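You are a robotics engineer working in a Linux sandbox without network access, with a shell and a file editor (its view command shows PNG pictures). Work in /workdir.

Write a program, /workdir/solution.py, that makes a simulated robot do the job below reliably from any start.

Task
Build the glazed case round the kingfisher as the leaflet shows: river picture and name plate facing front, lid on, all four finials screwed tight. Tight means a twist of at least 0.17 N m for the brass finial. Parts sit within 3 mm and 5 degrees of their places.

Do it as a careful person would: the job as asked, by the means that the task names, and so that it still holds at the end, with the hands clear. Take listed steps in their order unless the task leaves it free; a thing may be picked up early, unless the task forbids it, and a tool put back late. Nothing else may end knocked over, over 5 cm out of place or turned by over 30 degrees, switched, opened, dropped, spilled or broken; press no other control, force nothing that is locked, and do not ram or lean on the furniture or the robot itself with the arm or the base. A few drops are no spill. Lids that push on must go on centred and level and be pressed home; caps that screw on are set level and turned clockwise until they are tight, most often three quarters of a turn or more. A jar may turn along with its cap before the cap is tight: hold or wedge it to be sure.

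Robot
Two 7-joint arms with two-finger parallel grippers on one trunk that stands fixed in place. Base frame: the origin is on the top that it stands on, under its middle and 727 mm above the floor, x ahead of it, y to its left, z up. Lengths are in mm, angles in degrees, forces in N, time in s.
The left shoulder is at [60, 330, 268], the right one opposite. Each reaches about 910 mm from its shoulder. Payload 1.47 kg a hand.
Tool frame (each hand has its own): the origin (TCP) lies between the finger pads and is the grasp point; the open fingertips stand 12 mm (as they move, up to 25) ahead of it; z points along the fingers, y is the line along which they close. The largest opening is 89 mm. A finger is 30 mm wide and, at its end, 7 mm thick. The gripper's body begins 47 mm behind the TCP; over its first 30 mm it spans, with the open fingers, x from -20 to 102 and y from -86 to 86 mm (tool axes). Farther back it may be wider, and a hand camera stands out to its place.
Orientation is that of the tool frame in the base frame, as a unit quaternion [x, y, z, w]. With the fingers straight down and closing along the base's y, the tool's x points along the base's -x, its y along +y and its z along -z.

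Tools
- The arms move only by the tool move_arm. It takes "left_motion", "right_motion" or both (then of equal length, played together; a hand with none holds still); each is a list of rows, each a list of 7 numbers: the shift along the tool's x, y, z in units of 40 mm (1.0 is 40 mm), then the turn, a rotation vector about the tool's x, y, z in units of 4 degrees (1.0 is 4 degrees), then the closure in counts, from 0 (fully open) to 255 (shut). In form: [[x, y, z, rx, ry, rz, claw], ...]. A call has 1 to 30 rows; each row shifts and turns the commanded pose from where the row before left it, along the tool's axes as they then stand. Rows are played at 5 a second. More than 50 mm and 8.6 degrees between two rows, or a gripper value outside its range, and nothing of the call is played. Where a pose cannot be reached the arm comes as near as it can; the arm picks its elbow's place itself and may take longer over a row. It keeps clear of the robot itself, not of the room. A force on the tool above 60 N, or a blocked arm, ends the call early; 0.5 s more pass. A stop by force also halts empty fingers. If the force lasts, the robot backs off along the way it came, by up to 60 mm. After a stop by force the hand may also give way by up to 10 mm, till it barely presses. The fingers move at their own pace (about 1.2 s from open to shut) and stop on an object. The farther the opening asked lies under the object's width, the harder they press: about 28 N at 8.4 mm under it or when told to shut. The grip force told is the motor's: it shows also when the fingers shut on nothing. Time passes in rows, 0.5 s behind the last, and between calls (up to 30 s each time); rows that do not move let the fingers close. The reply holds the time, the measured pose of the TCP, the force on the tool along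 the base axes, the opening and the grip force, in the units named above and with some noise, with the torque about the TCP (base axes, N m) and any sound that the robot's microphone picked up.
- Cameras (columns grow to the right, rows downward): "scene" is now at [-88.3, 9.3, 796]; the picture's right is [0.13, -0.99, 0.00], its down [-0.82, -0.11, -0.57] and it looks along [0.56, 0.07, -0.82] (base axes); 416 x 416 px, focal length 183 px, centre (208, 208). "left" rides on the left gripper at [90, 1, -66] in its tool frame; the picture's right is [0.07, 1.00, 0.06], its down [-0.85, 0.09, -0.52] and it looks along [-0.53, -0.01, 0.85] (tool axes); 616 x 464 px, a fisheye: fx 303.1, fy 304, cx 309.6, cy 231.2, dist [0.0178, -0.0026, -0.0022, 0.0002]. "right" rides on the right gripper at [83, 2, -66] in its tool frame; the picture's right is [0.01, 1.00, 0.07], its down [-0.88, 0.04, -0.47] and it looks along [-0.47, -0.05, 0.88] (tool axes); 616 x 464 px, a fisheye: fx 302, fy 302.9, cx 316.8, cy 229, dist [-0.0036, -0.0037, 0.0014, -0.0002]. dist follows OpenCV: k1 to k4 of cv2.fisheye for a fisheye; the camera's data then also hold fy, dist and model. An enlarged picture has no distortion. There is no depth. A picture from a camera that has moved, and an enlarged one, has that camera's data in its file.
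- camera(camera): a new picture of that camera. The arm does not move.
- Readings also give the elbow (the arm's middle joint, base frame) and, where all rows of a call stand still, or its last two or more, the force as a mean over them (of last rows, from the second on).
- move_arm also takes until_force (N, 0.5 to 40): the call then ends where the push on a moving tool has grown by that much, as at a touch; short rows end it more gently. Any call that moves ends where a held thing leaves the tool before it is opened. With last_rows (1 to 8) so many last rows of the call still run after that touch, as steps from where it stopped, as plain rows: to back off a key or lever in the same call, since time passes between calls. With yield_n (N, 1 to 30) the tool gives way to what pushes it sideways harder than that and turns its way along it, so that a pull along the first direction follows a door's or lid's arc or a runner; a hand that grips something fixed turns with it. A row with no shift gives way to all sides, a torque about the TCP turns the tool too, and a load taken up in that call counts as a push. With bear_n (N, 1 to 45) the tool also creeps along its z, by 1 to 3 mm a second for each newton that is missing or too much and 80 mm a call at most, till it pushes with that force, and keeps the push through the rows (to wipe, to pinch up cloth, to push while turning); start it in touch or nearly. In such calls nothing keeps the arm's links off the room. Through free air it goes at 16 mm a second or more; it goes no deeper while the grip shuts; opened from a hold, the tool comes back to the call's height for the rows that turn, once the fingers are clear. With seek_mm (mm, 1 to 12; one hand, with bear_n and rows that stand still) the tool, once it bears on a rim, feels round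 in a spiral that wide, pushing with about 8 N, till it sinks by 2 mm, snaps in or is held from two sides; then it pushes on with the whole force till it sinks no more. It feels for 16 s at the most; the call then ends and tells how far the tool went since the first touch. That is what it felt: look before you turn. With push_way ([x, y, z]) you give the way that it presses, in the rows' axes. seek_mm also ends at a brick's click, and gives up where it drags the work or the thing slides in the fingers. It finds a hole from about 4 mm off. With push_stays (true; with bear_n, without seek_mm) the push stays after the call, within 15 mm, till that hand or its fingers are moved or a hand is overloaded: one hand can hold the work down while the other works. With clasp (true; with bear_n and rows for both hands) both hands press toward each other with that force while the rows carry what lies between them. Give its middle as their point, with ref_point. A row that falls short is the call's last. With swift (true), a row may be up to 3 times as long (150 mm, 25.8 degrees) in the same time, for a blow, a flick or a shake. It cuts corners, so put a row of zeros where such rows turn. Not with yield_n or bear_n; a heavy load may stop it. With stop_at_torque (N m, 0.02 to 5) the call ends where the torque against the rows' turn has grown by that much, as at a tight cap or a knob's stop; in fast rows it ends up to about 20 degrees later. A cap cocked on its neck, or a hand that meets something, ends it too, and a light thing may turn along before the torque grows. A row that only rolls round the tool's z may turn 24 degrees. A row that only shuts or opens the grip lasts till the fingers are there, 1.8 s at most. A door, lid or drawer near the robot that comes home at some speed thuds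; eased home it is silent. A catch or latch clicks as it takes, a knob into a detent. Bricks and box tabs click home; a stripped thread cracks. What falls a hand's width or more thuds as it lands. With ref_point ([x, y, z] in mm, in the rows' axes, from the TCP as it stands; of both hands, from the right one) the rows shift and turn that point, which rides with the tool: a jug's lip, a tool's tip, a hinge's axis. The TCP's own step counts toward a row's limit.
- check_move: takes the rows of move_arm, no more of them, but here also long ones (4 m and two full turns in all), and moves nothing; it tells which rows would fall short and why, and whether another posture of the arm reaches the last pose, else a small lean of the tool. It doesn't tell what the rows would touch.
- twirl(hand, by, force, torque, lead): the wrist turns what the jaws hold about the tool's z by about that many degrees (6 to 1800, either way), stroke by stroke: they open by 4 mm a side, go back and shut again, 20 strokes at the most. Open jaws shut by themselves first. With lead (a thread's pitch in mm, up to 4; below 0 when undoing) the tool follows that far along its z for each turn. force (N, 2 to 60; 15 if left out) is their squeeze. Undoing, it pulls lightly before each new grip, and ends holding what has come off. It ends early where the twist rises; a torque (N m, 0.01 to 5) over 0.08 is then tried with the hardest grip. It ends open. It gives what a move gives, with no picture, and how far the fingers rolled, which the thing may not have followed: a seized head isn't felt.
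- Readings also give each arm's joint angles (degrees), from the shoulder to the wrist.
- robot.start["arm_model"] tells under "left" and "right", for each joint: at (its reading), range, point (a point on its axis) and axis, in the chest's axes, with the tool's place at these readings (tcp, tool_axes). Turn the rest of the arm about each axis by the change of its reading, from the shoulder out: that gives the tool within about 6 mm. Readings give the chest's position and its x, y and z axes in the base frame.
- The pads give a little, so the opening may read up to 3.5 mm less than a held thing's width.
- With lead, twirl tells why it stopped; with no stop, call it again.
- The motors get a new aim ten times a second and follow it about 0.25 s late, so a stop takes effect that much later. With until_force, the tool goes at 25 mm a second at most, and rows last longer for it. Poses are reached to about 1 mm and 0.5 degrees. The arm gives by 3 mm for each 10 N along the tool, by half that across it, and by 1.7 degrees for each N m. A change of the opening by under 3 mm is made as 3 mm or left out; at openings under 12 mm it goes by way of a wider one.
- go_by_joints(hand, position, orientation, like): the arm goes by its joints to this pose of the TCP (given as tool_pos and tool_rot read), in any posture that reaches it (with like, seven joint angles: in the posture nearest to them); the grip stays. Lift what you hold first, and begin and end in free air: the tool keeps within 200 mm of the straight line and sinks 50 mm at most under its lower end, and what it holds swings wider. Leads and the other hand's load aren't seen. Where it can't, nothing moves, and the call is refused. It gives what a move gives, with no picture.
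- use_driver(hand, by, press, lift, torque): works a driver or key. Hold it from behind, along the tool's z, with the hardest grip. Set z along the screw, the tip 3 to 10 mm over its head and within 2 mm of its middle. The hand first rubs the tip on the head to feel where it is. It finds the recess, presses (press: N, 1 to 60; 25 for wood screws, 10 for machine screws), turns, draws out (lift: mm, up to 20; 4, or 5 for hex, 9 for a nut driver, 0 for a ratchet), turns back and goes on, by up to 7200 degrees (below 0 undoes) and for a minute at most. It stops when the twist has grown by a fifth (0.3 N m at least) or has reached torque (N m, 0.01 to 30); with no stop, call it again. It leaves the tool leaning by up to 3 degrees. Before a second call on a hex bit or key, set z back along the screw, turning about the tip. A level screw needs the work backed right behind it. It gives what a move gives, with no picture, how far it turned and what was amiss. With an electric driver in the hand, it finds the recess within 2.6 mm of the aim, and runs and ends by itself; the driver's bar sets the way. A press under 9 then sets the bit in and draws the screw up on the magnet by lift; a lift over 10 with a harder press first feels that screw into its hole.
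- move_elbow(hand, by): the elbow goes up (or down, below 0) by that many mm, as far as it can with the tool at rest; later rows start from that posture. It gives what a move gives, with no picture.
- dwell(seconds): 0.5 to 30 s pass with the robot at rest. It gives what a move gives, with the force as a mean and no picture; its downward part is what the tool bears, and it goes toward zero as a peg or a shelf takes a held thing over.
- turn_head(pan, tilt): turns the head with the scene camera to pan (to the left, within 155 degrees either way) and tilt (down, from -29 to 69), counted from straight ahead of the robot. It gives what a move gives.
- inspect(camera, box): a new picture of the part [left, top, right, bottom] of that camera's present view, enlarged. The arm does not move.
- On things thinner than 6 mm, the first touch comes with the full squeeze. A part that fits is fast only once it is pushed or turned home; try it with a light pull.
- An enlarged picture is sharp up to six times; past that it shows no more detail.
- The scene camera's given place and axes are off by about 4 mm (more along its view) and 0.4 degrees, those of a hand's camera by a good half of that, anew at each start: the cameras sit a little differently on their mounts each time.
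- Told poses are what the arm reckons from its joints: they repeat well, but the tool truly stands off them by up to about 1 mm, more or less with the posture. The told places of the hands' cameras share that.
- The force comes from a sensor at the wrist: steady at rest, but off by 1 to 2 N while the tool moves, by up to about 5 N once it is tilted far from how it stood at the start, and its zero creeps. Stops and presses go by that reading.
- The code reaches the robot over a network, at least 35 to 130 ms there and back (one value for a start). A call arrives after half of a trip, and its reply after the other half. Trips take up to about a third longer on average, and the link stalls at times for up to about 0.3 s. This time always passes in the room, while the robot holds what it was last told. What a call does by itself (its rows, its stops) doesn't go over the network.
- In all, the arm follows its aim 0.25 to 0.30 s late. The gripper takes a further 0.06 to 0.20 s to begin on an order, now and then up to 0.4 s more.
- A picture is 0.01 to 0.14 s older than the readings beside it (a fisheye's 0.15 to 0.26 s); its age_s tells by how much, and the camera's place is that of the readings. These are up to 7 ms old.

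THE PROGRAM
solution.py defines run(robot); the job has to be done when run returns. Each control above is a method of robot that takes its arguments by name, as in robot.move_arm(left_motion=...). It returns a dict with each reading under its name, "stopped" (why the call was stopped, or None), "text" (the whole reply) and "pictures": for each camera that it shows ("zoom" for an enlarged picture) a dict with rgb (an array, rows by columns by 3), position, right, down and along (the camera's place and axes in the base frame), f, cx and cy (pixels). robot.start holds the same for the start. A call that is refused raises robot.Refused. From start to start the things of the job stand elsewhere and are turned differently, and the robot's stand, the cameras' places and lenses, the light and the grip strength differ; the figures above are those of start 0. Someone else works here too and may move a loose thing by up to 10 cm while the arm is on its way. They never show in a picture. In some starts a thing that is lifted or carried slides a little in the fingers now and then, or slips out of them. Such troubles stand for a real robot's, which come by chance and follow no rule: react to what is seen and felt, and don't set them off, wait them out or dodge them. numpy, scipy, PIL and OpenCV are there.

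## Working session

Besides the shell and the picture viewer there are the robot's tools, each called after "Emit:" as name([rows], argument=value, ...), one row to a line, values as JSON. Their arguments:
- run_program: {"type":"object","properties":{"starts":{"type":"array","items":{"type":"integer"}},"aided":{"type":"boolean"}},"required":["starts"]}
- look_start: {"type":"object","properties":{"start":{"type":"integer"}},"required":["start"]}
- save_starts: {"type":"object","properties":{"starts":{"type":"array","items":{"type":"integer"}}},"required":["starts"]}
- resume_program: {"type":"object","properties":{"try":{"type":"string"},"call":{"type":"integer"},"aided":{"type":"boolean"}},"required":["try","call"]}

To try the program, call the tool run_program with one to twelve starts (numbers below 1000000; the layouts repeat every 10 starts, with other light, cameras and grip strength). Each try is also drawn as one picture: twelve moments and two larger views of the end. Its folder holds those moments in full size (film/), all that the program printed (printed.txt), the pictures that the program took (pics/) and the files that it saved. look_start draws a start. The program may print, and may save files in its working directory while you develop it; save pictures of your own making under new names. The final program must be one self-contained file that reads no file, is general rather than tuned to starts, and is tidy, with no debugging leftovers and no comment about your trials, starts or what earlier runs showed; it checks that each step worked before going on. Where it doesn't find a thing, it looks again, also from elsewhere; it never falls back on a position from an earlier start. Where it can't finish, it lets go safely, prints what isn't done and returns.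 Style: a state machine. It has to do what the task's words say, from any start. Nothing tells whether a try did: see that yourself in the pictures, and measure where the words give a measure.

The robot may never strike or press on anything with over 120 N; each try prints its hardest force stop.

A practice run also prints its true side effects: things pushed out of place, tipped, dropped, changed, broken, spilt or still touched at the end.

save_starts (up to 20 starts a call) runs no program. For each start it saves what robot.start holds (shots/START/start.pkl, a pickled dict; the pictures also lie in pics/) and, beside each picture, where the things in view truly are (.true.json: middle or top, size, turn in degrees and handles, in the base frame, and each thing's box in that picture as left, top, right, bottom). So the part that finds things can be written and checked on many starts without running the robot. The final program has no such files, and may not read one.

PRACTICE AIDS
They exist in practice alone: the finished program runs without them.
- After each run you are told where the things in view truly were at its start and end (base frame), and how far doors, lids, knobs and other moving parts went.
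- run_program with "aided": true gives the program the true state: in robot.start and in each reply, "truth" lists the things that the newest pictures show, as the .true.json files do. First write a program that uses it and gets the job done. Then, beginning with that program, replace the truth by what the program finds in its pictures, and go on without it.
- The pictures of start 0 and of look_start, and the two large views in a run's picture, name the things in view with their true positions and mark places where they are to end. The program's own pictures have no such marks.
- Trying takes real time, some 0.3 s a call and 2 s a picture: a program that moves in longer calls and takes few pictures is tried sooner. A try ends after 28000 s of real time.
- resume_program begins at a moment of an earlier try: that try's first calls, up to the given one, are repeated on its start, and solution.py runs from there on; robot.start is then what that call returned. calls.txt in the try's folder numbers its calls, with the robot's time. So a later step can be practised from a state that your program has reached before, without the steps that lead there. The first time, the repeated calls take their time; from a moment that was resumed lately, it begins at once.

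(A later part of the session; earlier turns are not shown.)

```bash
cd /workdir && cat src/d_bench.py src/b_kit.py
```

```text
# ---------------------------------------------------------------------------------- the bench

FOUND = 0.38    # the least support of a part in a place where it is expected
SURE = 0.54     # the same, anywhere else
OUTSKIRTS = [(-100, 250), (400, 130), (-380, 130)]      # of the tray, in the case's frame
MAST = Shape([lathe((52, 0), (52, 45)), box(62, 24, 45, 110), lathe((20, 110), (20, 300))])     # of the robot's head
EASEL = Shape([np.r_[box(240, 100, -8, 0, (200, 335)), box(240, 15, 0, 260, (200, 440))]], clear=True)  # of the leaflet


@dataclass(eq=False)
class Part:
    kind: Kind
    place: np.ndarray
    seat: np.ndarray = None     # its pose in the case's frame, once it is built in


def face_points(shape, face, eye):
    """Points of a shape's upper body, or of its front, back or top if that faces the eye."""
    if face == "body":
        points = shape.skin[shape.skin[:, 2] > 0.6 * shape.high[2]]
        return 0.7 * points + 0.3 * points.mean(0)
    _, side, top = normal = {"front": (0, -1, 0), "back": (0, 1, 0), "top": (0, 0, 1)}[face]
    heights = [1] if top else np.linspace(0.6, 0.85, 4)
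    points = np.array(list(itertools.product(np.linspace(-0.8, 0.8, 25), [side], heights))) * shape.high
    return points if unit(eye - shape.middle) @ normal > 0.15 else points[:0]


def tint_miss(views, kind, place, screens):
    """How far the colours at that place are from those of the kind; strong ones may differ more."""
    misses = []
    for view, (face, known) in itertools.product(views, kind.tints.items()):
        points = apply(place, face_points(kind.shape, face, apply(inverse(place), view.eye)))
        tints = np.vstack([known, view.tints(points, screens)])
        tints /= 1 + 2 * length(tints)[:, None]
        if len(tints) > 10:
            misses.append(np.quantile(length(tints[1:] - tints[0]), 0.3))
    return np.mean(misses) if misses else 0.0


def front_mark(view, kind, place, screens):
    """How plainly the front shows the right way up, from -1 to 1: letters high up, or a sky lighter than the river."""
    shape, heights = kind.shape, (0.68, 0.72, 0.76) if kind.lettered else (0.2, 0.8)
    points = apply(place, [[shape.high * (x, -1, z) for x in np.linspace(-0.7, 0.7, 60)] for z in heights])
    facing = -unit(apply(inverse(place), view.eye) - shape.middle)[1]
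    shown = np.all([view.shows(row, screens) for row in points], axis=0)
    if facing < 0.2 or shown.sum() < 20:
        return 0.0
    levels = sample(view.image, view.project(points[:, shown])).mean(2) + 0.01
    line = levels.mean(0)
    ripple = np.abs(line[4:] - 2 * line[2:-2] + line[:-4]) / (1.6 * view.grain)
    return facing * np.log2(np.clip(np.median(ripple if kind.lettered else (levels[1] / levels[0]) ** 3), 0.5, 2))


def right_way(views, kind, place, screens):
    """Of the poses with the same outline, that in which the front and the colours agree best; and how well they do."""
    sided = "back" in kind.tints
    ways = [place @ kind.turned(*turn) for turn in itertools.product((0, 180) if sided else [0], repeat=2)]
    marks = [0.2 * min(sum(front_mark(view, kind, way, screens) for view in views if sided), 1.5)
             - 3 * max(tint_miss(views, kind, way, screens) - 0.07, 0) - 0.1 * (tilt_of(way) > 165) * sided
             for way in ways]
    return ways[np.argmax(marks)], max(marks)


def peg_up(views, kind, place):
    """The pose turned about the body's middle till the peg is where the views show its colour, if they do."""
    middle = 0.42 * UP * kind.shape.high
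    ways = [pose(apply(place, middle), yaw, tilt) @ pose(-middle)
            for tilt in range(100, 181, 5) for yaw in range(0, 360, 10)]
    pegs = np.array([apply(way, 0.6 * UP * kind.shape.low) for way in ways])
    misses = np.mean([np.minimum(length(view.colours(pegs) - kind.peg), 0.3) for view in views], axis=0)
    return ways[misses.argmin()] if misses.min() < 0.14 else place


def measure_plinth(views, rough, scale):
    """From views of one camera round the plinth: the camera's correction, the plinth's pose and its scale."""
    guesses = Relief(views, rough, 170, 2).search(plinth_shape(scale), pose(), 360, 1) if views else ()
    if not guesses:
        return None
    fits = [(*refine(views, plinth_shape(size), guesses[0], (5, 5, 10, 0.1, 0.1, 2), 10, slack=1.5), size)
            for size in scale * np.linspace(0.92, 1.08, 7)]
    case, _, scale = max(fits, key=lambda fit: fit[1])
    for _ in range(2):
        result = calibrate(views, plinth_shape(scale), case)
        if result is None:
            return None
        correction, case, scale = *result[:2], scale * result[2]
    return correction, case, scale


def way_out(tool):
    """The steepest direction in which the fingers slide off a thing between them."""
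    return unit(UP - tool[:3, 1] * tool[2, 1])


def clearance(tool, opening, obstacles):
    """How near the hand comes to the obstacles on its way down to that pose, up to 20 mm."""
    hand = hand_shape(round(opening))
    points = obstacles[length(obstacles[:, :2] - apply(tool, -80 * UP)[:2]) < 170]
    points = np.vstack([points - way_out(tool) * lift for lift in (0, 25, 50)])
    points = points[points[:, 2] > hand.bottom(tool) - 1.5]
    return hand.gap(apply(inverse(tool), points)).min(initial=20.0)


class Bench:
    """What is known of the case and of the parts round it."""

    def __init__(self, case, scale):
        self.case, self.scale = case, scale
        self.plinth, self.kinds = plinth_shape(scale), part_kinds(scale)
        self.parts, self.stands = [], [(MAST, pose()), (EASEL, case)]
        self.trays = sorted((case @ pose((x * scale, 40 * scale, 0)) for x in (280, 0, -280)), key=lambda at: -at[1, 3])

    @property
    def floor(self):
        return self.case[2, 3]

    @property
    def deck(self):
        """The height of the case's top face."""
        closed = any(part.kind.name == "lid" and part.seat is not None for part in self.parts)
        return self.scale * (LID_TOP if closed else SAND)

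    @property
    def complete(self):
        return not any(map(self.missing, self.kinds))

    def loose(self, kind=None):
        return [part for part in self.parts if part.seat is None and kind in (None, part.kind)]

    def missing(self, kind):
        return len(kind.seats) - sum(part.kind is kind for part in self.parts)

    def free_seats(self, kind):
        taken = [part.seat[:3, 3] for part in self.parts if part.kind is kind and part.seat is not None]
        return [seat for seat in kind.seats if all(length(seat[:3, 3] - other) > 1 for other in taken)]

    def solids(self, but=None):
        parts = [(part.kind.shape, part.place) for part in self.parts if part is not but]
        return [(self.plinth, self.case)] + parts + self.stands

    def obstacles(self, but=None):
        points = np.vstack([apply(place, shape.skin) for shape, place in self.solids(but)])
        return points[np.unique((points / 4).round(), axis=0, return_index=True)[1]]

    def follow_case(self, views):
        """See where the case stands now, and shift each camera's views so that they agree on it."""
        screens = self.solids()[1:]
        case, support = refine(views, self.plinth, self.case, (3, 3, 0.3, 0.05, 0.05, 1.5), 5, screens)
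        if not support > SURE:
            guesses = [self.case] + Relief(views, self.case, 240, 2).search(self.plinth, pose(), 360, 4)
            fits = [refine(views, self.plinth, guess, (10, 10, 0.3, 0.05, 0.05, 5), 14, screens)
                    for guess in guesses if length(turn_between(guess, self.case)) < 60]
            case, support = max([(case, support)] + fits, key=lambda fit: np.nan_to_num(fit[1]))
        if not support > FOUND:
            raise Setback("the case is not where it stood")
        case = pose((*case[:2, 3], self.floor), heading_of(case[:, 0]))
        for part in self.parts:
            if part.seat is not None:
                part.place = case @ inverse(self.case) @ part.place
        self.case = case
        for group in [list(group) for _, group in itertools.groupby(views, lambda view: view.source)]:
            seen, support = refine(group, self.plinth, case, (0.6, 0.6, 0.6, 0.12, 0.12, 0.12), 1.9, screens)
            for view in group if support > FOUND else ():
                view.move(case @ inverse(seen))

    def examine(self, views, kind, place, but=None, doubt=1.0):
        """Fit a loose part near that place; returns its pose and its support."""
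        pivot = pose(apply(place, kind.shape.middle), heading_of(place[:, 0]))
        spread = np.multiply(doubt, (4, 12, 12, 12))
        if tilt_of(place) < UPRIGHT and abs(place[2, 3] - self.floor - kind.rest) < 3:
            pivot = at_height(pivot, apply(place, kind.shape.corners)[:, 2].max())
            spread = 1, 5 if kind.flat else 1, 1, 6
        return refine(views, kind.shape, place, (5, 5, *np.multiply(doubt, spread)), 8, self.solids(but),
                      kind.slack + 0.15, pivot)

    def recognise(self, views, kind, guess):
        """The pose of a part near the guess, and a score for its outline, letters and colours."""
        (place, support), screens = self.examine(views, kind, guess), self.solids()
        if not support > FOUND:
            return place, 0.0
        place, support = self.examine(views, kind, peg_up(views, kind, place) if kind.peg else place, doubt=0.6)
        shown = np.mean([view.shows(apply(place, kind.shape.skin[::5]), screens) for view in views])
        place, mark = right_way(views, kind, place, screens)
        return place, support * min(0.4 + shown, 1) + mark - 0.1 * (kind.flat and tilt_of(place) > UPRIGHT)

    def taken(self, kind, place):
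        """Whether a part at that place would be stuck in a known thing, or share its top edge with one."""
        top = np.linspace((-1, 0, 0.98), (1, 0, 0.98), 9) * kind.shape.high
        probes = [(kind.shape.skin[::5], 3)] + [(top, 0.5)] * kind.sheet
        return any((shape.gap(apply(inverse(other) @ place, points)) < gap).mean() > (0.4 if kind.sheet else 0.6)
                   for shape, other in self.solids() if shape is not kind.stand for points, gap in probes)

    def review(self, reliefs):
        """Forget the parts that are no longer where they were."""
        for part in list(self.parts):
            relief = min(reliefs, key=lambda relief: length((relief.middle - part.place)[:2, 3]))
            if part.seat is None:
                part.place, support = self.examine(relief.views, part.kind, part.place, part, 0.5)
                gone = not support > SURE + 0.1
            else:
                gone = self.examine(relief.views, part.kind, part.place, part, 0.3)[1] < FOUND + 0.1
            if gone:
                self.parts.remove(part)

    def guesses(self, relief, kind, decks):
        """Where the relief may show a part of that kind: on the tray, on decks of such heights, or in a seat.

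        A finial on its side has few level edges, so it is also tried wherever one may stand upright.
        """
        spots = []
        for posture in kind.postures(decks):
            guesses = relief.search(kind.shape, posture, 360 if tilt_of(posture) else kind.symmetry, 20)
            free = (guess for guess in guesses if not self.taken(kind, guess))
            free = list(itertools.islice(free, self.missing(kind) + 4))
            spots = spots or [(*guess[:2, 3], self.floor) for guess in free]
            yield from free
            if tilt_of(posture) and kind.thread:
                yield from (pose(spot, yaw) @ posture for spot in spots for yaw in range(0, 360, 45))
        if kind.sheet and decks:
            free = (guess for guess in relief.sheets(kind.shape) if not self.taken(kind, guess))
            yield from (min(guess, guess @ kind.turned(0, 180), key=tilt_of) for guess in itertools.islice(free, 8))
        if relief.middle is self.trays[1]:
            yield from (shifted(self.case @ seat, UP * kind.thread / 2) for seat in self.free_seats(kind))

    def discover(self, reliefs):
        """Add the missing parts, the largest ones first. reliefs maps each relief to the heights of its decks."""
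        for kind in sorted(filter(self.missing, self.kinds), key=lambda kind: -kind.shape.solids[0].area):
            fits = [self.recognise(relief.views, kind, guess)
                    for relief, decks in reliefs.items() for guess in self.guesses(relief, kind, decks)]
            for place, score in sorted(fits, key=lambda fit: -fit[1]):
                if score > SURE and self.missing(kind) and not self.taken(kind, place):
                    self.add(Part(kind, place))

    def add(self, part):
        kind = part.kind
        foot = pose((*part.place[:2, 3], self.floor), heading_of(self.trays[0][:, 0]))
        stands = [place for shape, place in self.stands if shape is kind.stand]
        if kind.stand and len(stands) < len(kind.seats) and all(length((foot - at)[:2, 3]) > 25 for at in stands):
            self.stands.append((kind.stand, foot))
        if not kind.thread:
            part.seat = next((seat for seat in self.free_seats(kind) if self.sits(part, seat)), None)
        self.parts.append(part)

    def sits(self, part, seat):
        """Whether the part lies within 3 mm and 5 degrees of that seat."""
        kind, seen = part.kind, inverse(self.case @ seat) @ part.place
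        turn = (heading_of(seen[:, 0]) + kind.symmetry / 2) % kind.symmetry - kind.symmetry / 2
        middle = UP * kind.shape.middle
        return length(apply(seen, middle) - middle) < 3 and np.hypot(tilt_of(seen), turn * (kind.symmetry > ROUND)) < 5


# ---------------------------------------------------------------------------------- the kit
# Sizes are those of a kit of scale 1. The case's frame lies on the tray under the middle of the
# sand; its front, with the slot for the name plate, is toward -y.

RODS = [(85, 52), (85, -52), (-85, -52), (-85, 52)]
WOOD, SAND, PILLAR_TOP, LID_TOP, ROD_TIP = 37.4, 38.0, 168.4, 175.6, 185.6
ROUND = 10          # the step in which turns of a round part are tried
USUAL_SCALE = 0.95
FINGERTIP = 24.5    # ahead of the TCP
PITCH = 1.0         # of the rods' thread
TIGHT = 0.21        # N m
LOW_DECK = 13.5     # the height of the holders, and of the lid as it is laid out
MAT = -7.0          # the height of the table round the tray
UPRIGHT = 10        # the most that a part leans that has not fallen


@dataclass(eq=False)
class Kind:
    """A sort of part. Its origin is the middle of the face that it is seated on."""
    name: str
    shape: Shape
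    symmetry: int                   # the smallest turn about z that leaves it the same
    tints: dict                     # the colours of its body or its faces, as View.tints tells them
    rest: float = 0.0               # its origin's height over the tray, as laid out
    stand: Shape = None             # the holder that it is laid out on
    seats: list = ()                # its places, in the case's frame
    entry: float = 0.0              # how high over its seat it first meets the case
    thread: float = 0.0             # how much of that way is made by screwing
    grasps: list = ()               # pairs of a tool pose in its own frame and the width between the fingers
    wobble: tuple = (0.5, 4, 0.5)   # how far it may turn in the fingers, about the tool's axes
    swivel: float = 0.0             # how far the hand comes to lean on it, about its y, if it tips in the fingers
    slack: float = 0.2              # how far the true thing may differ from its shape
    falls: list = ()                # the tilts, and turns about its own z, at which it lies after a fall
    waists: list = ()               # where it is held then: a frame, the width, and the turn from one way to the next
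    second_grasps: list = ()        # more grasps for the hand that takes it over
    sheet: bool = False             # whether it is a thin rectangle, which may come to rest in any way
    reversible: bool = False        # whether it is the same upside down
    lettered: bool = False          # whether there is writing on its front
    peg: tuple = None               # the colour of its peg, if only that tells which way up it lies

    @property
    def flat(self):
        return self.shape.high[1] < 4

    def lean(self, grasp):
        """The most that the fingers lean in that grasp, whether or not the part tips between them."""
        return max(180 - tilt_of(pose(pitch=turn) @ grasp) for turn in (0, self.swivel))

    def turned(self, yaw, pitch):
        """A turn about its middle."""
        return pose(self.shape.middle, yaw, pitch) @ pose(-self.shape.middle)

    def postures(self, decks):
        """Its poses over a point of the tray: as laid out, and as it may lie after a fall on decks of such heights."""
        yield pose(UP * self.rest)
        for deck, (tilt, spin) in itertools.product(decks, self.falls):
            lying = pose(roll=tilt) @ pose(yaw=spin) @ pose(-self.shape.middle)
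            yield shifted(lying, UP * (deck - self.shape.bottom(lying)))


def plinth_shape(scale):
    rods = [lathe((3, 33), (3, ROD_TIP - 1.6), (2, ROD_TIP), at=rod, sides=16) for rod in RODS]
    holes = [lathe((3.4, 30), (3.4, SAND), at=(-42, -12)), lathe((4.4, 30), (4.4, SAND), at=(54, 22)),
             box(6.9, 6.9, 30, SAND, (12, 0)), box(28.9, 3.3, 30, WOOD, (0, -77.1))]
    holes += [box(11.9, 11.9, 33, WOOD, rod) for rod in RODS]
    return Shape([box(108, 80, 8, WOOD, (0, -8)), box(71, 45, WOOD - 0.1, SAND)] + rods, holes, scale=scale)


def part_kinds(scale):
    """The parts, in the leaflet's order."""

    def shape(*solids, **more):
        return Shape(solids, scale=scale, **more)

    def kind(name, form, symmetry, seats, rest, entry, **more):
        seats = [pose(np.array(seat[:3]) * scale, *seat[3:]) for seat in seats]
        return Kind(name, form, symmetry, seats=seats, rest=rest * scale, entry=entry * scale, **more)

    def waists(width, turn, *heights, pitch=0):
        return [(pose(height * scale * UP, pitch=pitch), width * scale, turn) for height in heights]

    def grasps(width, height, most=24, spins=(0,), offsets=(0,)):
        """With the fingertips at that height of the part; fingers that lean, up to most, rock on their corners."""
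        return [(fingers_down((x * scale, 0, height * scale + abs(lean) / 10), spin, lean)
                 @ pose((6 * np.sign(lean), 0, -FINGERTIP)), width * scale)
                for lean in sorted(range(-most, most + 1, 12), key=abs) for spin in spins for x in offsets]

    def pane(name, half, seats, **paint):
        form = shape(box(half, 1.5, 0, 128.8), cuts=[box(half - 1.8, 1.5, 0, 127)], clear=not paint)
        spins = (0, 180) if paint else (0,)
        return kind(name, form, 360 if paint else 180, seats, rest=5.2, entry=PILLAR_TOP - WOOD,
                    tints=paint or dict(top=(-0.18, -0.05)), sheet=True, reversible=not paint,
                    stand=shape(box(35, 14, 0, 23)), grasps=grasps(3, 99, 24, spins),
                    waists=waists(2 * half, 180, *range(4, 125, 12)),
                    second_grasps=grasps(3, 99, 24, spins, (-36, 36) if paint else ()))

    pebble = shape(lathe((14, 0), (17.3, 3), (17.8, 8), (16.5, 14), (11, 19.5), (3, 21.8)),
                   lathe((1.7, -9), (3, -4), (3, 0), sides=12), cuts=[lathe((0.6, 21), (0.6, 21.8), sides=16)])
    reed = shape(lathe((7.1, 0), (7.4, 3), (7.4, 18.5), (6, 22)), lathe((2.2, -9), (4, -4), (4, 0), sides=12),
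                 blurs=[lathe((5.5, 22), (5.5, 91), sides=8)])
    beak = np.r_[apply(pose((-29, 0.9, 96.6), pitch=80), lathe((4.4, 0), sides=12)), [(-56, 0.9, 93.1)]]
    peg = np.r_[box(5.4, 4, -11, 0), box(4, 5.4, -11, 0), box(3.5, 3.5, -14, 0)]
    bird = shape(lathe((13.3, 0), (10.5, 29.5)), peg, egg((-16.1, 0.9, 97.2), (15.2, 13.2, 13.6)), beak,
                 blurs=[np.r_[egg((0, 0, 57), (19, 16, 42), -22), egg((16, 0, 42), (12, 17, 30), -20)]])
    groove = [box(2.1, 2.1, 0, 131, (8.9, 0)), box(2.1, 3.5, 134.995, 135, (8.9, 0))]
    grooves = [apply(pose(yaw=90 * k), cut) for k in range(4) for cut in groove]
    pillar = shape(np.r_[box(11, 11, 1, 134), box(10, 10, 0, 135)], cuts=[lathe((3.8, 0), (3.8, 135))] + grooves)
    lid = shape(box(100, 67, 0, 6.7), lathe((11.9, 16.5), (11.9, 27.5), (9, 31), (0, 33)),
                cuts=[box(70, 41, 0, 6.7)] + [lathe((4, 0), (4, 6.7), at=rod) for rod in RODS])
    finial = shape(lathe((7.1, 0), (7.1, 3.6)), lathe((12.4, 3.6), (12.4, 12.6), sides=36),
                   lathe((7.8, 12.6), (4.6, 16.1), sides=16), lathe((4.6, 16.1), (6.5, 19.6), (0, 30.6), sides=16),
                   cuts=[lathe((3.2, 0), (3.2, 3))])
    return [
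        kind("name plate", shape(box(28.1, 2.5, 0, 29)), 360, [(0, -77.1, 29.2)], rest=5, entry=8.2,
             tints=dict(top=(0, 0), back=(0.1, -0.05)), lettered=True, stand=shape(box(36, 11, 0, 12)),
             grasps=grasps(5, 15, 12, (0, 180), (0, 12, -12)) + grasps(56.2, 13, 36, (90, -90)), wobble=(1, 4, 1.5),
             falls=[(tilt, 0) for tilt in (30, 60, 90)], waists=waists(56.2, 180, 14.5, 6, -2, 23, 31)),
        kind("pebble", pebble, ROUND, [(-42, -12, SAND)], rest=14, entry=9,
             tints=dict(body=(0, 0)), peg=(0.15, -0.28), slack=0.7, stand=shape(box(12, 12, 0, 14)),
             grasps=grasps(35.5, 2.5), wobble=(1.5, 2, 0.1),
             falls=[(36, 0), (140, 0), (180, 0)], waists=waists(35.5, ROUND, 9, 3) + waists(5.6, ROUND, -6.5)),
        kind("reed tuft", reed, ROUND, [(54, 22, SAND)], rest=14, entry=9,
             tints=dict(body=(-0.15, -0.5)), stand=shape(box(12, 12, 0, 14)), grasps=grasps(14.8, 22),
             falls=[(90, 0)], waists=waists(14.8, ROUND, *range(-6, 80, 12)),
             second_grasps=grasps(14.8, 48, 12) + grasps(14.8, 72, 12)),
        kind("kingfisher", bird, 360, [(12, 0, SAND)], rest=17.6, entry=14,
             tints=dict(body=(-0.55, 0.2)), slack=0.4, stand=shape(box(20, 20, 0, 17.6)),
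             grasps=grasps(32.3, 45, 12, (0, 180), (-1,)), wobble=(2.5, 4, 3), swivel=30,
             falls=[(88, spin) for spin in (-30, 0, 30, 150, 180, 210, 270)] + [(72, -45), (72, 225)],
             waists=waists(11.5, 90, -17) + waists(26.6, ROUND, -2) + waists(35.5, ROUND, 57, pitch=-25)),
        kind("pillar", pillar, 90, [(*rod, 33.4) for rod in RODS], rest=0, entry=ROD_TIP - 33.4,
             tints=dict(body=(0.23, -0.08)), reversible=True, stand=shape(box(2, 2, 0, 23)), grasps=grasps(22, 100),
             falls=[(0, 0), (90, 0)], waists=waists(22, 90, *range(7, 130, 20))),
        pane("backdrop", 77.3, [(0, 52, WOOD)], front=(-0.2, 0.17), back=(0.12, -0.2), top=(0.08, -0.13)),
        pane("wide pane", 77.3, [(0, -52, WOOD)]),
        pane("narrow pane", 44.3, [(85, 0, WOOD, 90), (-85, 0, WOOD, 90)]),
        kind("lid", lid, 180, [(0, 0, PILLAR_TOP)], rest=8.4, entry=ROD_TIP - PILLAR_TOP,
             tints={}, stand=shape(*[box(5, 40, 0, 8, (x, 0)) for x in (-50, 50)]),
             grasps=grasps(23.8, 14, spins=range(0, 180, 15)), wobble=(1, 3, 2), falls=[(0, 0), (12, 0), (12, 90)]),
        kind("finial", finial, ROUND, [(*rod, LID_TOP) for rod in RODS], rest=0, entry=ROD_TIP - LID_TOP, thread=6.5,
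             tints=dict(body=(0.18, -0.5)), slack=0.3, grasps=grasps(25.5, 2.7), wobble=(0.5, 1.5, 0.1),
             falls=[(0, 0), (124, 0)], waists=waists(25.5, ROUND, 8, 0, -3), second_grasps=grasps(13, 16, 0)),
    ]
```

```bash
cd /workdir && cat src/c_vision.py; cat dev/rec.py dev/hook.py dev/lib.py
```

```text
# ---------------------------------------------------------------------------------- pictures

WHITE = np.float32(2 ** 15)     # in a view's image


class View:
    """An enlarged picture, with its camera's pose and the (shape, pose) of what stands in its way."""

    def __init__(self, picture, camera, screens=(), grey=(0, 0), source="scene"):
        self.camera, self.screens, self.grey, self.source = camera, list(screens), grey, source
        self.focal = picture["f"]
        self.centre = np.array([picture["cx"], picture["cy"]]) - 0.5
        levels = cv2.GaussianBlur((np.asarray(picture["rgb"], np.float32) / 255) ** 0.7, (0, 0), 0.9)
        self.image, self.size = np.uint16(WHITE * levels), np.array(levels.shape[1::-1])
        self.grain = max(3 * np.median(length(cv2.Sobel(levels, -1, 1, 0, scale=1 / 8)[::4, ::4])), 0.004)

    @property
    def eye(self):
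        return self.camera[:3, 3]

    def move(self, motion):
        self.camera = motion @ self.camera
        self.screens = [(shape, motion @ place) for shape, place in self.screens]

    def halved(self):
        view = copy.copy(self)
        view.image, view.size = cv2.pyrDown(self.image), self.size // 2
        view.focal, view.centre = self.focal / 2, self.centre / 2
        return view

    def project(self, points):
        local = (points - self.eye) @ self.camera[:3, :3]
        return self.centre + self.focal * local[..., :2] / np.maximum(local[..., 2:], 1.0)

    def rays(self, pixels):
        return unit(np.insert((pixels - self.centre) / self.focal, 2, 1, axis=-1)) @ self.camera[:3, :3].T

    @cached_property
    def lines(self):
        """Both ends of each long straight edge."""
        red, green, _ = np.moveaxis(self.halved().image / WHITE, 2, 0)
        detector = cv2.createLineSegmentDetector(quant=1.0)
        found = [detector.detect(np.uint8(255 * layer.clip(0, 1)))[0] for layer in (green, 0.5 + 3 * (green - red))]
        lines = 2 * np.vstack([np.reshape(() if ends is None else ends, (-1, 2, 2)) for ends in found])
        spans = length(lines[:, 1] - lines[:, 0])
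        return lines[np.argsort(-spans)[:np.sum(spans > 0.05 * self.focal)]]

    @cached_property
    def ink(self):
        """The pixels near a long straight edge, with a bit for each of eight directions."""
        ink = np.zeros((8, *self.size[::-1]), np.uint8)
        for (a, b), nearest in itertools.product(self.lines, (np.floor, np.ceil)):
            cv2.line(ink[int(nearest(heading_of(b - a) / 22.5)) % 8], np.int32(a), np.int32(b), 1, 9)
        return np.packbits(ink, axis=0, bitorder="little")[0]

    @cached_property
    def angles(self):
        """Where two long straight edges meet: the normals of the planes through the eye and each of them."""
        near, far = np.moveaxis(self.rays(np.r_[self.lines, self.lines[:, ::-1]]), 1, 0)
        normals = unit(np.cross(near, far))
        pairs = np.argwhere((length(near[:, None] - near) < 0.03) & (np.abs(normals @ normals.T) < 0.95))
        return normals[pairs][np.unique((normals[pairs] / 0.05).round(), axis=0, return_index=True)[1]]

    def covers(self, pixels):
        return ((pixels > 3) & (pixels < self.size - 4)).all(-1)

    def colours(self, points):
        """At those points: the logarithms of red and of blue over green, less those of grey."""
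        columns, rows = np.clip(self.project(points).round(), 0, self.size - 1).astype(int).T
        levels = np.log(self.image[rows, columns] / WHITE + 0.01)
        return levels[:, ::2] - levels[:, 1:2] - self.grey

    def tints(self, points, screens=()):
        """The colours of those points that show."""
        return self.colours(points)[self.shows(points, screens)]

    def shows(self, points, screens=()):
        """Which points lie in the picture and behind neither a hand nor a (shape, pose) of screens."""
        shown = self.covers(self.project(points))
        for shape, place in self.screens + list(screens):
            back = inverse(place)
            shown[shown] = ~shape.hides(apply(back, points[shown]), apply(back, self.eye), 0.6)
        return shown


def stitch(whole, tiles, factor=2.5):
    """A picture made finer by enlarged tiles of it, each brought to its brightness."""
    picture = dict(whole, **{key: whole[key] * factor for key in ("f", "cx", "cy")})
    coarse = cv2.resize(np.asarray(whole["rgb"], np.float32), None, fx=factor, fy=factor)
    total = np.dstack([coarse, np.ones_like(coarse[..., 0])]) / 100
    for tile in tiles:
        zoom = picture["f"] / tile["f"]
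        warp = np.c_[zoom * np.eye(2), [picture[key] - 0.5 - zoom * (tile[key] - 0.5) for key in ("cx", "cy")]]
        fade = np.minimum.outer(*(np.clip(np.bartlett(n) * 12, 0, 1) for n in tile["rgb"].shape[:2]))[..., None]
        patch = cv2.warpAffine(np.float32(np.dstack([tile["rgb"] * fade, fade])), warp, coarse.shape[1::-1])
        patch[..., :3] *= (coarse * patch[..., 3:]).sum() / max(patch[..., :3].sum(), 1)
        total += patch
    return dict(picture, rgb=total[..., :3] / total[..., 3:])


def sample(image, pixels):
    return cv2.remap(image, pixels.astype(np.float32), None, cv2.INTER_LINEAR) / WHITE


class Track:
    """The edges that a picture shows near the outline that a shape is expected to have in it."""

    PEAKS = 6

    def __init__(self, view, shape, place, reach, screens):
        self.view = view
        points, tangents = shape.outline(apply(inverse(place), view.eye))
        world = apply(place, points)
        pixels = view.project(world)
        along = view.project(apply(place, points + tangents)) - pixels
        zoom = view.focal / np.maximum((world - view.eye) @ view.camera[:3, 2], 1.0)
        keep = view.shows(world, screens) & (length(along) > 0.15 * zoom)
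        self.points, self.pixels, self.zoom = points[keep], pixels[keep], zoom[keep]
        along = unit(along[keep])
        self.normals = along[:, ::-1] * (-1, 1)
        self.offsets = self.weights = np.zeros((0, self.PEAKS))
        if keep.any():
            self.scan(along, int(np.clip(reach * np.median(self.zoom), self.PEAKS, 90)))

    def scan(self, along, span):
        """Keep the strongest edges across the outline: their offsets in mm, and weights up to 1."""
        steps = np.arange(-span, span + 1)
        normals, along = self.normals[:, None], along[:, None]
        lines = self.pixels[:, None] + steps[:, None] * normals
        taps = [lines + k * along for k in np.linspace(-1, 1, 5) * max(2, 1.2 * np.median(self.zoom))]
        image = self.view.image
        across, askew = (length(sum(sample(image, tap + way) - sample(image, tap - way) for tap in taps)) / 10
                         for way in (normals, along))
        before, here, after, askew = across[:, :-2], across[:, 1:-1], across[:, 2:], askew[:, 1:-1]
        peak = (here > before) & (here >= after)
        between = peak * (after - before) / np.maximum(4 * here - 2 * before - 2 * after, 1e-9)
        weights = peak * here ** 2 / (here ** 2 + 6 * askew ** 2 + 1e-12) * here / (here + self.view.grain)
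        weights *= here > 0.5 * self.view.grain
        best = np.argsort(-weights, axis=1)[:, :self.PEAKS]
        self.weights = np.take_along_axis(weights, best, 1)
        self.offsets = np.take_along_axis(steps[1:-1] + between, best, 1) / self.zoom[:, None]

    def motion(self, place):
        """How far, in mm, each piece of the outline moves sideways when the shape goes to place."""
        return ((self.view.project(apply(place, self.points)) - self.pixels) * self.normals).sum(1) / self.zoom


def align(views, shape, model, spread, reach, screens=(), slack=0.2):
    """Find the numbers x for which the shape, at model(x, view), lies on the edges of all views.

    spread tells how far each number may be from zero, slack how far the true thing may differ
    from its shape. Returns x and the support: the share of the outline that was found in the
    pictures, or NaN if hardly any of it is in view.
    """
    spread = np.asarray(spread, float)
    x, support = np.zeros(len(spread)), 0.0
    guesses = np.random.default_rng(0).uniform(-1, 1, (600, len(x)))
    for span in (reach, 1.0 + slack):
        tracks = [Track(view, shape, model(x * spread, view), span, screens) for view in views]
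        offsets = np.vstack([track.offsets for track in tracks])
        weights = np.vstack([track.weights for track in tracks])
        if len(offsets) < 12:
            return x * spread, np.nan
        sharpest = np.hypot(slack, 0.6 / np.concatenate([track.zoom for track in tracks]))[:, None]
        jacobian = np.transpose([
            np.concatenate([track.motion(model((x + step) * spread, track.view)) for track in tracks]) / 0.01
            for step in 0.01 * np.eye(len(x))])

        def settle(step, blur):
            while True:
                width = np.hypot(blur, sharpest)
                misses = offsets - (jacobian @ step)[:, None]
                pull = weights * np.exp(-0.5 * (misses / width) ** 2)
                if blur < 0.01:
                    return np.minimum(pull.max(1) / 0.6, 1).mean(), step
                pull /= (pull.sum(1, keepdims=True) + 0.2) * (2 * width) ** 2
                stiffness = jacobian.T * pull.sum(1) @ jacobian + np.eye(len(x))
                step = step + np.linalg.solve(stiffness, jacobian.T @ (pull * misses).sum(1) - x - step)
                blur *= 0.75

        results = [settle(np.zeros(len(x)), blur) for blur in (span / 2, 0.3)]
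        if span > 2:
            few = slice(None, None, 1 + len(offsets) // 250)
            misses = offsets[few] - (guesses @ jacobian[few].T)[..., None]
            scores = (weights[few] / (1 + (5 * misses / span) ** 2)).max(2).sum(1)
            results += [settle(guesses[k], span / 5) for k in np.argsort(-scores)[:4]]
        support, step = max(results, key=lambda result: result[0] - 0.005 * length(x + result[1]) ** 2)
        x = x + step
    return x * spread, support


def refine(views, shape, place, spread, reach, screens=(), slack=0.2, pivot=None):
    """Fit a pose that may be off by spread (three shifts, three turns) in the frame of pivot."""
    pivot = pose(apply(place, shape.middle)) if pivot is None else pivot
    inner = inverse(pivot) @ place
    x, support = align(views, shape, lambda x, _: pivot @ twist(x) @ inner, spread, reach, screens, slack)
    return pivot @ twist(x) @ inner, support


def calibrate(views, shape, rough):
    """From views of one camera round a shape: the camera's correction, the shape's pose and relative size."""
    spread = np.array([2, 2, 4, 0.3, 0.3, 0.3, 10, 10, 10, 0.15, 0.15, 3, 0.03])
    fits = [(view, *refine([view], shape, rough, (7, 7, 12, 0.5, 0.5, 2), 10)) for view in views]
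    fits = [(view, inverse(view.camera) @ place @ pose(shape.middle)) for view, place, support in fits if support > 0.6]
    if len(fits) < 4:
        return None

    def misses(x):
        rows, x = [x], x * spread
        middle = rough @ twist(x[6:12]) @ pose(shape.middle * (1 + x[12]))
        for view, seen in fits:
            expected = inverse(view.camera @ twist(x[:6])) @ middle
            rows += [(expected[:3, 3] - seen[:3, 3] * (1 + x[12])) / 0.4, turn_between(seen, expected) / 0.08]
        return np.concatenate(rows)

    x = least_squares(misses, np.zeros(len(spread)), loss="soft_l1", f_scale=2).x * spread
    return twist(x[:6]), rough @ twist(x[6:12]), 1 + x[12]


class Relief:
    """Where the views agree on level edges, by height and direction, over a square of the tray."""

    def __init__(self, views, middle, half, cell=1.25):
        self.views, self.middle, self.cell, self.layers = views, middle, cell, {}
        self.coarse = [view.halved() if view.focal * cell > 2.5 * length(view.eye - middle[:3, 3]) else view
                       for view in views]
        steps = np.arange(-half, half, cell)
        self.grid = apply(middle, np.dstack(np.meshgrid(steps, steps, [0])))

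    def layer(self, height):
        """The strength of edges across each of eight directions, in percent."""
        if height not in self.layers:
            angles = np.arange(8, dtype=np.float32) * np.pi / 8
            mix = np.array([np.cos(angles) ** 2, np.sin(2 * angles), np.sin(angles) ** 2])
            total, seen = 0, 0
            for view in self.coarse:
                pixels = view.project(self.grid + UP * height)
                dx, dy = (cv2.Sobel(sample(view.image, pixels), -1, *order, scale=1 / 8) for order in ((1, 0), (0, 1)))
                across = np.abs(np.dstack([(dx * dx).sum(2), (dx * dy).sum(2), (dy * dy).sum(2)]) @ mix) + 1e-9
                strength = across / (across + 5 * np.roll(across, 4, 2)) / (1 + view.grain / np.sqrt(across))
                covered = cv2.erode(view.covers(pixels).astype(np.float32), None)[..., None]
                total, seen = total + covered * cv2.dilate(strength, None), seen + covered
            percent = 100 * total / np.maximum(seen, 0.75 * len(self.views))
            self.layers[height] = np.ascontiguousarray(np.moveaxis(percent, 2, 0), np.uint8)
        return self.layers[height]

    @cached_property
    def corners(self):
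        """Frames in the right angles that two views agree on, with x and z along the edges."""
        frames = []
        for a, b in itertools.combinations(self.views, 2):
            rays = [unit(np.cross(view.angles[:, 0], view.angles[:, 1])) for view in (a, b)]
            across = unit(np.cross(rays[0][:, None], rays[1]))
            i, k = np.nonzero(np.abs(across @ (b.eye - a.eye)) < 2.5)
            planes = np.cross(across[i, k], rays[1][k])
            sights = rays[0][i] * (planes @ (b.eye - a.eye) / (planes * rays[0][i]).sum(1))[:, None]
            edges = unit(np.cross(a.angles[i], b.angles[k]))
            edges *= np.sign((np.cross(sights[:, None], edges) * a.angles[i]).sum(2, keepdims=True))
            frames += [frame_of(point, unit(np.cross(z, x)), z) for point, (x, z) in zip(a.eye + sights, edges)
                       if abs(x @ z) < 0.1 and -15 < point[2] - self.middle[2, 3] < 300]
        return np.reshape(frames, (-1, 4, 4))

    def sheets(self, shape):
        """Poses of a pane that has a corner in such an angle and most of its rim on edges, the likeliest first."""
        places = self.corners @ pose((shape.high[0], 0, 0))
        rim = rim_of(shape, 10) @ places[:, :3, :3].transpose(0, 2, 1) + places[:, None, :3, 3]
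        hits = seen = 0
        for view in self.views:
            pixels = view.project(rim)
            ways = np.int32(np.round(heading_of((np.roll(pixels, -1, 1) - pixels).T) / 22.5)) % 8
            columns, rows = np.int32(pixels.clip(0, view.size - 1)).T
            covered = view.covers(pixels)
            hits, seen = hits + (view.ink[rows, columns] >> ways & 1).T * covered, seen + covered
        scores, middles = (hits / np.maximum(seen, 2)).mean(1), rim.mean(1)
        while scores.max(initial=0) > 0.72:
            yield places[best := scores.argmax()]
            scores[length(middles - middles[best]) < 10] = 0

    def search(self, shape, posture, symmetry, count):
        """The likeliest poses of a shape that lies on the tray in that posture, turned any way."""
        points, tangents = shape.outline(apply(inverse(posture), 1e4 * UP))
        points, tangents = apply(posture, points), tangents @ posture[:3, :3].T
        keep = np.unique((points / (2 * self.cell)).round(), axis=0, return_index=True)[1]
        keep = np.random.default_rng(0).permutation(keep[np.abs(tangents[keep, 2]) < 0.5])[:60]
        points, across = points[keep], heading_of(tangents[keep].T) + 90
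        radius, size = int(length(points[:, :2]).max() / self.cell) + 2, len(self.grid)
        best, yaws = np.zeros((2, size, size), np.float32)
        for yaw in np.arange(0, symmetry, min(90 / radius, ROUND)):
            votes = np.zeros((size + 2 * radius,) * 2, np.uint16)
            for (x, y, z), angle in zip(apply(pose(yaw=yaw), points), across + yaw):
                row, column = radius - round(y / self.cell), radius - round(x / self.cell)
                votes[row:row + size, column:column + size] += self.layer(3 * round(z / 3))[round(angle / 22.5) % 8]
            votes = cv2.blur(np.float32(votes[radius:-radius, radius:-radius]), (3, 3))
            yaws[votes > best] = yaw
            best = np.maximum(best, votes)
        peaks = np.argwhere((best == cv2.dilate(best, np.ones((11, 11)))) & (best > 15 * len(points)))
        peaks = sorted(map(tuple, peaks), key=lambda peak: -best[peak])[:count]
        return [pose(self.grid[peak], heading_of(self.middle[:, 0]) + yaws[peak]) @ posture for peak in peaks]


exec(open('dev/lib.py').read())
import re
class Rec:
    def __init__(self,name):
        self.dir=glob.glob(f'runs/{name}*')[0]; self.__dict__.update(pickle.load(open(glob.glob(f'runs/{name}*/rec.pkl')[0],'rb')))
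        self.K={k.name:k for k in part_kinds(self.scale or .95)}; self.plinth=plinth_shape(self.scale or .95)
    def shape(self,n): return hand_shape(n) if not isinstance(n,str) else MAST if n=='mast' else EASEL if n=='easel' else self.plinth if n=='plinth' else self.K[n[6:]].stand if n.startswith('stand') else self.K[n].shape
    def scr(self,S): return [(self.shape(n),P) for n,P in S]
    def view(self,i,camera=None):
        r=self.views[i]; v=View(dict(r,rgb=cv2.imdecode(r['jpg'],1)[...,::-1]),r['camera'],self.scr(r['screens']),r['grey'],r['source']); v.id=i
        if camera is not None: v.move(camera@inverse(v.camera))
        return v
    def args(self,i):
        f=self.fits[i]; return dict(views=[self.view(*a) for a in f['views']],shape=self.shape(f['name']),place=f['place'],spread=f['spread'],reach=f['reach'],screens=self.scr(f['screens']),slack=f['slack'],pivot=f['pivot'])
    def ov(self,i,crop=True,size=450,Q=None):
        a=self.args(i); return [overlay(v,[(a['shape'],self.fits[i]['Q'] if Q is None else Q)],a['screens'],crop,size) for v in a['views']]
    def job(self,k):
        S=self.snaps[k]; J=Job(type('R',(),dict(start=self.start))); B=J.bench=Bench(S['case'],S['scale']); B.kinds=list(self.K.values()); B.plinth=self.plinth; B.trays=S['trays']
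        B.parts=[Part(self.K[n],P,s) for n,P,s in S['parts']]; B.stands=self.scr(S['stands'])
        for a,x in zip(J.arms,S['arms']): a.bias,a.correction,a.grey,a.aim,a.opening=x
        if S['plan']: side,i,*m=S["plan"]; J.plan=Plan(J.arms[side=="right"],B.parts[i],*m)
        return J
NAMES={'kingfisher name plate':'name plate','river pebble':'pebble','reed tuft':'reed tuft','kingfisher':'kingfisher','grooved pillar':'pillar','painted backdrop':'backdrop','wide pane':'wide pane','narrow pane':'narrow pane','case lid':'lid','brass finial':'finial'}
def runs(*pats): return [os.path.basename(os.path.dirname(f)) for p in pats for f in sorted(glob.glob(f'runs/{p}*/rec.pkl'))]
def bench_of(R):
    t=[t for c,t in R.truth if t['name']=='case plinth'][0]
    m=re.search(r'scale \S+ \[(.*?)\]',open(R.dir+'/log.txt').read())
    return Bench(pose([float(x) for x in m[1].split()],t['yaw']),R.scale)
def things(R,ids):
    T={(t['name'],tuple(t['centre'])):t for i in ids for t in R.views[i]['truth'] or []}; out=[]
    for t in T.values():
        if t['name'] in NAMES and all(length(np.subtract(t['centre'],u['centre']))>6 for u in out): out.append(dict(t,kind=NAMES[t['name']]))
    return out
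def ids_of(R,state): return [i for i,v in enumerate(R.views) if v['state']==state]

# ======== development harness
import pickle,time,traceback,builtins
np.set_printoptions(precision=1,suppress=True,linewidth=200)
class H: job=None; views=[]; fits=[]; t0=time.time(); calls=0; state=''; f=None; snaps=[]; truth={}
def log(*a):
    builtins.print(*a,file=H.f,flush=True)
def print(*a): builtins.print(*a); log('!!',*a)
def sname(sh):
    b=H.job.bench
    if sh is MAST: return 'mast'
    if sh is EASEL: return 'easel'
    if b:
        if sh is b.plinth: return 'plinth'
        for k in b.kinds:
            if sh is k.shape: return k.name
            if sh is k.stand: return 'stand '+k.name
    return getattr(sh,'hand',None)
_hs=hand_shape
def hand_shape(o):
    s=_hs(o); s.hand=o; return s
_call=Arm.call
def call(self,control,**kw):
    H.calls+=1
    try: r=_call(self,control,**kw)
    finally:
        if control in('move_arm','twirl') or (control=='go_by_joints' and self.readings.get('stopped')):
            b=H.job.bench; T=self.tool; p=T[:3,3] if b is None else apply(inverse(b.case),T[:3,3])
            t=self.readings['text']; extra=' | '.join(l for l in t.split('\n') if l.startswith(('stopped','fingers rolled','sound','heard','note','twirl')))
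            log('    #%d %s %s P'%(H.calls,self.side[0],control[:4]),p,'F',self.read('ft_force'),'w',self.width,kw.get('until_force',''),extra.replace('the force on the tool changed by as much as was asked; the commanded pose now lies on the row\'s line, as far along as the tool got','touch')[:260])
        T=self.readings.get('truth')
        for t in (T['things'] if isinstance(T,dict) else T) or []:
            k=(t['name'],tuple(np.round(t['centre'])),t.get('tilt'))
            if k not in H.truth: H.truth[k]=(H.calls,t)
    return r
Arm.call=call
_look=Arm.look
_vi=View.__init__
def vi(self,picture,*a): H.pic=picture; _vi(self,picture,*a)
View.__init__=vi
def look(self,*a,**k):
    v=_look(self,*a,**k); p=H.pic; v.id=len(H.views)
    H.views.append(dict(jpg=cv2.imencode('.jpg',np.clip(np.round(p['rgb']),0,255).astype(np.uint8)[...,::-1],[1,96,cv2.IMWRITE_JPEG_SAMPLING_FACTOR,cv2.IMWRITE_JPEG_SAMPLING_FACTOR_444])[1],f=p['f'],cx=p['cx'],cy=p['cy'],camera=v.camera,grey=v.grey,source=v.source,screens=[(sname(s),P) for s,P in v.screens],call=H.calls,state=H.state,truth=self.readings.get('truth')))
    return v
Arm.look=look
_refine=refine
def refine(views,shape,place,spread,reach,screens=(),slack=.2,pivot=None):
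    Q,q=_refine(views,shape,place,spread,reach,screens,slack,pivot); n=sname(shape)
    if H.mute: return Q,q
    return note(views,shape,place,spread,reach,screens,slack,pivot,Q,q)
H.mute=False
_gauge=Job.gauge
def gauge(self,views,doubt):
    p=self.plan; k=p.part.kind; P=p.part.place; H.mute=True
    try: _gauge(self,views,doubt)
    finally:
        H.mute=False; S=self.bench.solids(p.part)
        note(views,k.shape,P,np.array([4*doubt,.8,4*doubt,*k.wobble])*(1,1,1,1,doubt,1),10*doubt,S,k.slack,p.arm.tool@pose(15*UP),p.part.place,_refine(views,k.shape,p.part.place,[.001]*6,1.9,S,k.slack)[1])
Job.gauge=gauge
def note(views,shape,place,spread,reach,screens,slack,pivot,Q,q):
    n=sname(shape)
    if n and H.state not in('survey','search','find_plinth'):
        H.fits.append(dict(views=[(v.id,v.camera) for v in views],name=n,place=place,spread=spread,reach=reach,screens=[(sname(s),P) for s,P in screens],slack=slack,pivot=pivot,Q=Q,q=q,state=H.state))
        F=pose(apply(place,shape.middle),heading_of(H.job.bench.case[:,0])) if pivot is None else pivot; D=inverse(F)@Q@inverse(place)@F
        log('  fit%d %s v%s q %.2f'%(len(H.fits)-1,n,[v.id for v in views],q),D[:3,3],turn_between(pose(),D))
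    return Q,q
def wrap(name):
    f=getattr(Job,name)
    def g(self):
        H.state=name; p=self.plan
        log('%s %s #%d t %.0f real %.0f'%(name.upper(),p.part.kind.name if p and name!='choose' else '',H.calls,self.readings['time'],time.time()-H.t0))
        if self.bench and name in('choose','recover','screw','insert'):
            b=self.bench; H.snaps.append(dict(state=name,call=H.calls,case=b.case,scale=b.scale,trays=b.trays,parts=[(q.kind.name,q.place,q.seat) for q in b.parts],stands=[(sname(s),P) for s,P in b.stands],
                arms=[(a.bias,a.correction,a.grey,a.aim,a.opening) for a in self.arms],plan=p and p.part in b.parts and (p.arm.side,b.parts.index(p.part),p.grasp,p.width,p.home,p.seat)))
        if name=='screw' and not SCREW: p.seat=shifted(p.seat,UP*p.part.kind.thread*.999); p.part.kind.seats[[length((s-p.seat)[:2,3])<1 for s in p.part.kind.seats].index(True)]=p.seat; return self.release
        r=f(self); p=self.plan
        if name=='find_plinth' and self.bench: log('  scale %.4f'%self.bench.scale,self.bench.case[:3,3],[a.bias for a in self.arms],[np.round(a.grey,2).tolist() for a in self.arms])
        if name in('survey','search'): log('  ',[(q.kind.name[:3],*np.round(apply(inverse(self.bench.case),q.place[:3,3])).astype(int).tolist(),round(tilt_of(q.place))) for q in self.bench.loose()])
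        if name=='choose' and r==self.approach and p.aside is not None: log('  plan',p.arm.side,p.part.kind.name,'lean 999 room 0 0 ASIDE')
        elif name=='choose' and r==self.approach: log('  plan',p.arm.side,p.part.kind.name,'lean %.0f'%(180-tilt_of(p.grasp)),'room %.1f %.1f'%tuple(max(0,clearance(P@q.grasp,q.opening,self.bench.obstacles(p.part))) for P,q in((p.home,p),(self.bench.case@(p.relay or p).seat,p.relay or p))),(p.relay or p).seat[:3,3],'RELAY' if p.relay else '')
        if r in(self.release,self.screw) and name!='screw': log('  height %.1f'%self.height())
        return r
    g.__name__=name; setattr(Job,name,g)
for n in 'wake find_plinth survey search choose approach pick lift lay_aside present hand_over carry align insert press screw release verify finish recover give_up'.split(): wrap(n)
def run(robot):
    H.f=open('log.txt','w'); H.views=[];H.fits=[];H.snaps=[];H.truth={};H.calls=0;H.t0=time.time()
    try:
        H.job=Job(robot); H.job.run()
    except Exception: print(traceback.format_exc()[-900:])
    finally:
        pickle.dump(dict(views=H.views,fits=H.fits,snaps=H.snaps,truth=list(H.truth.values()),scale=H.job.bench and H.job.bench.scale,start={k:v for k,v in robot.start.items()}),open('rec.pkl','wb'))
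        print('sim %.0f real %.0f'%(H.job.readings['time'],time.time()-H.t0),'press',H.job.readings.get('hardest press of base, trunk or arm so far'))
import sys,pickle,glob,time,os
import numpy as np, cv2
from PIL import Image
np.set_printoptions(precision=2,suppress=True,linewidth=170)
for f in sorted(glob.glob('/workdir/src/[a-y]_*.py')): exec(compile(open(f).read(),f,'exec'))
def overlay(v,items,screens=(),crop=None,size=500):
    im=np.clip(v.image/WHITE*255,0,255).astype(np.uint8); P=[]
    for shape,place in items:
        t=Track(v,shape,place,1.5,screens)
        if len(t.points): P.append((t.pixels,t.normals,(t.weights*np.exp(-.5*(t.offsets/np.hypot(.2,.6/t.zoom)[:,None])**2)).max(1)))
    o=np.zeros(2);w=N=len(im)
    if crop and P:
        A=np.vstack([p[0] for p in P]); w=int(min(N,(A.max(0)-A.min(0)).max()*1.15+20)); o=np.clip((A.max(0)+A.min(0))/2-w/2,0,N-w).astype(int)
    o=o.astype(int);k=size/w; im=cv2.resize(im[o[1]:o[1]+w,o[0]:o[0]+w],(size,size),interpolation=cv2.INTER_CUBIC if k>1 else cv2.INTER_AREA)
    for px,n,g in P:
        for p,q in zip(px,g): cv2.circle(im,tuple(int(round(c*16)) for c in (p-o+.5)*k-.5),12,(0,255,0) if q>.3 else (255,0,255),-1,cv2.LINE_AA,4)
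    return im
def show(ims,cols,f='pics/m.png'):
    h=max(i.shape[0] for i in ims);w=max(i.shape[1] for i in ims); M=np.zeros((h*((len(ims)+cols-1)//cols),w*cols,3),np.uint8)
    for k,i in enumerate(ims): M[k//cols*h:k//cols*h+i.shape[0],k%cols*w:k%cols*w+i.shape[1]]=i
    Image.fromarray(M).save(f)
CAL=pickle.load(open('/workdir/dev/cal7.pkl','rb'))
def old(f,h,cal=True):
    """exploration picture as a View in design units, plinth frame, z=0 on the tray"""
    p,_,l=pickle.load(open(f,'rb')); x=CAL[h]
    T=np.eye(4);T[:3,:3]=Rotation.from_quat(l[h+'_tool_rot']).as_matrix();T[:3,3]=l[h+'_tool_pos']
    C=np.eye(4);C[:3,:3]=np.c_[p['right'],p['down'],p['along']];C[:3,3]=p['position']
    if not cal: return View(p,C)
    C[:3,:3]=Rotation.from_rotvec(T[:3,:3]@np.radians(x[3:6])).as_matrix()@C[:3,:3]; C[:3,3]+=T[:3,:3]@x[:3]
    K=inverse(pose(x[6:9],x[9])); C=K@C;T=K@T
    for M in(C,T): M[:3,3]=M[:3,3]/.928+UP*38
    return View(p,C)
```

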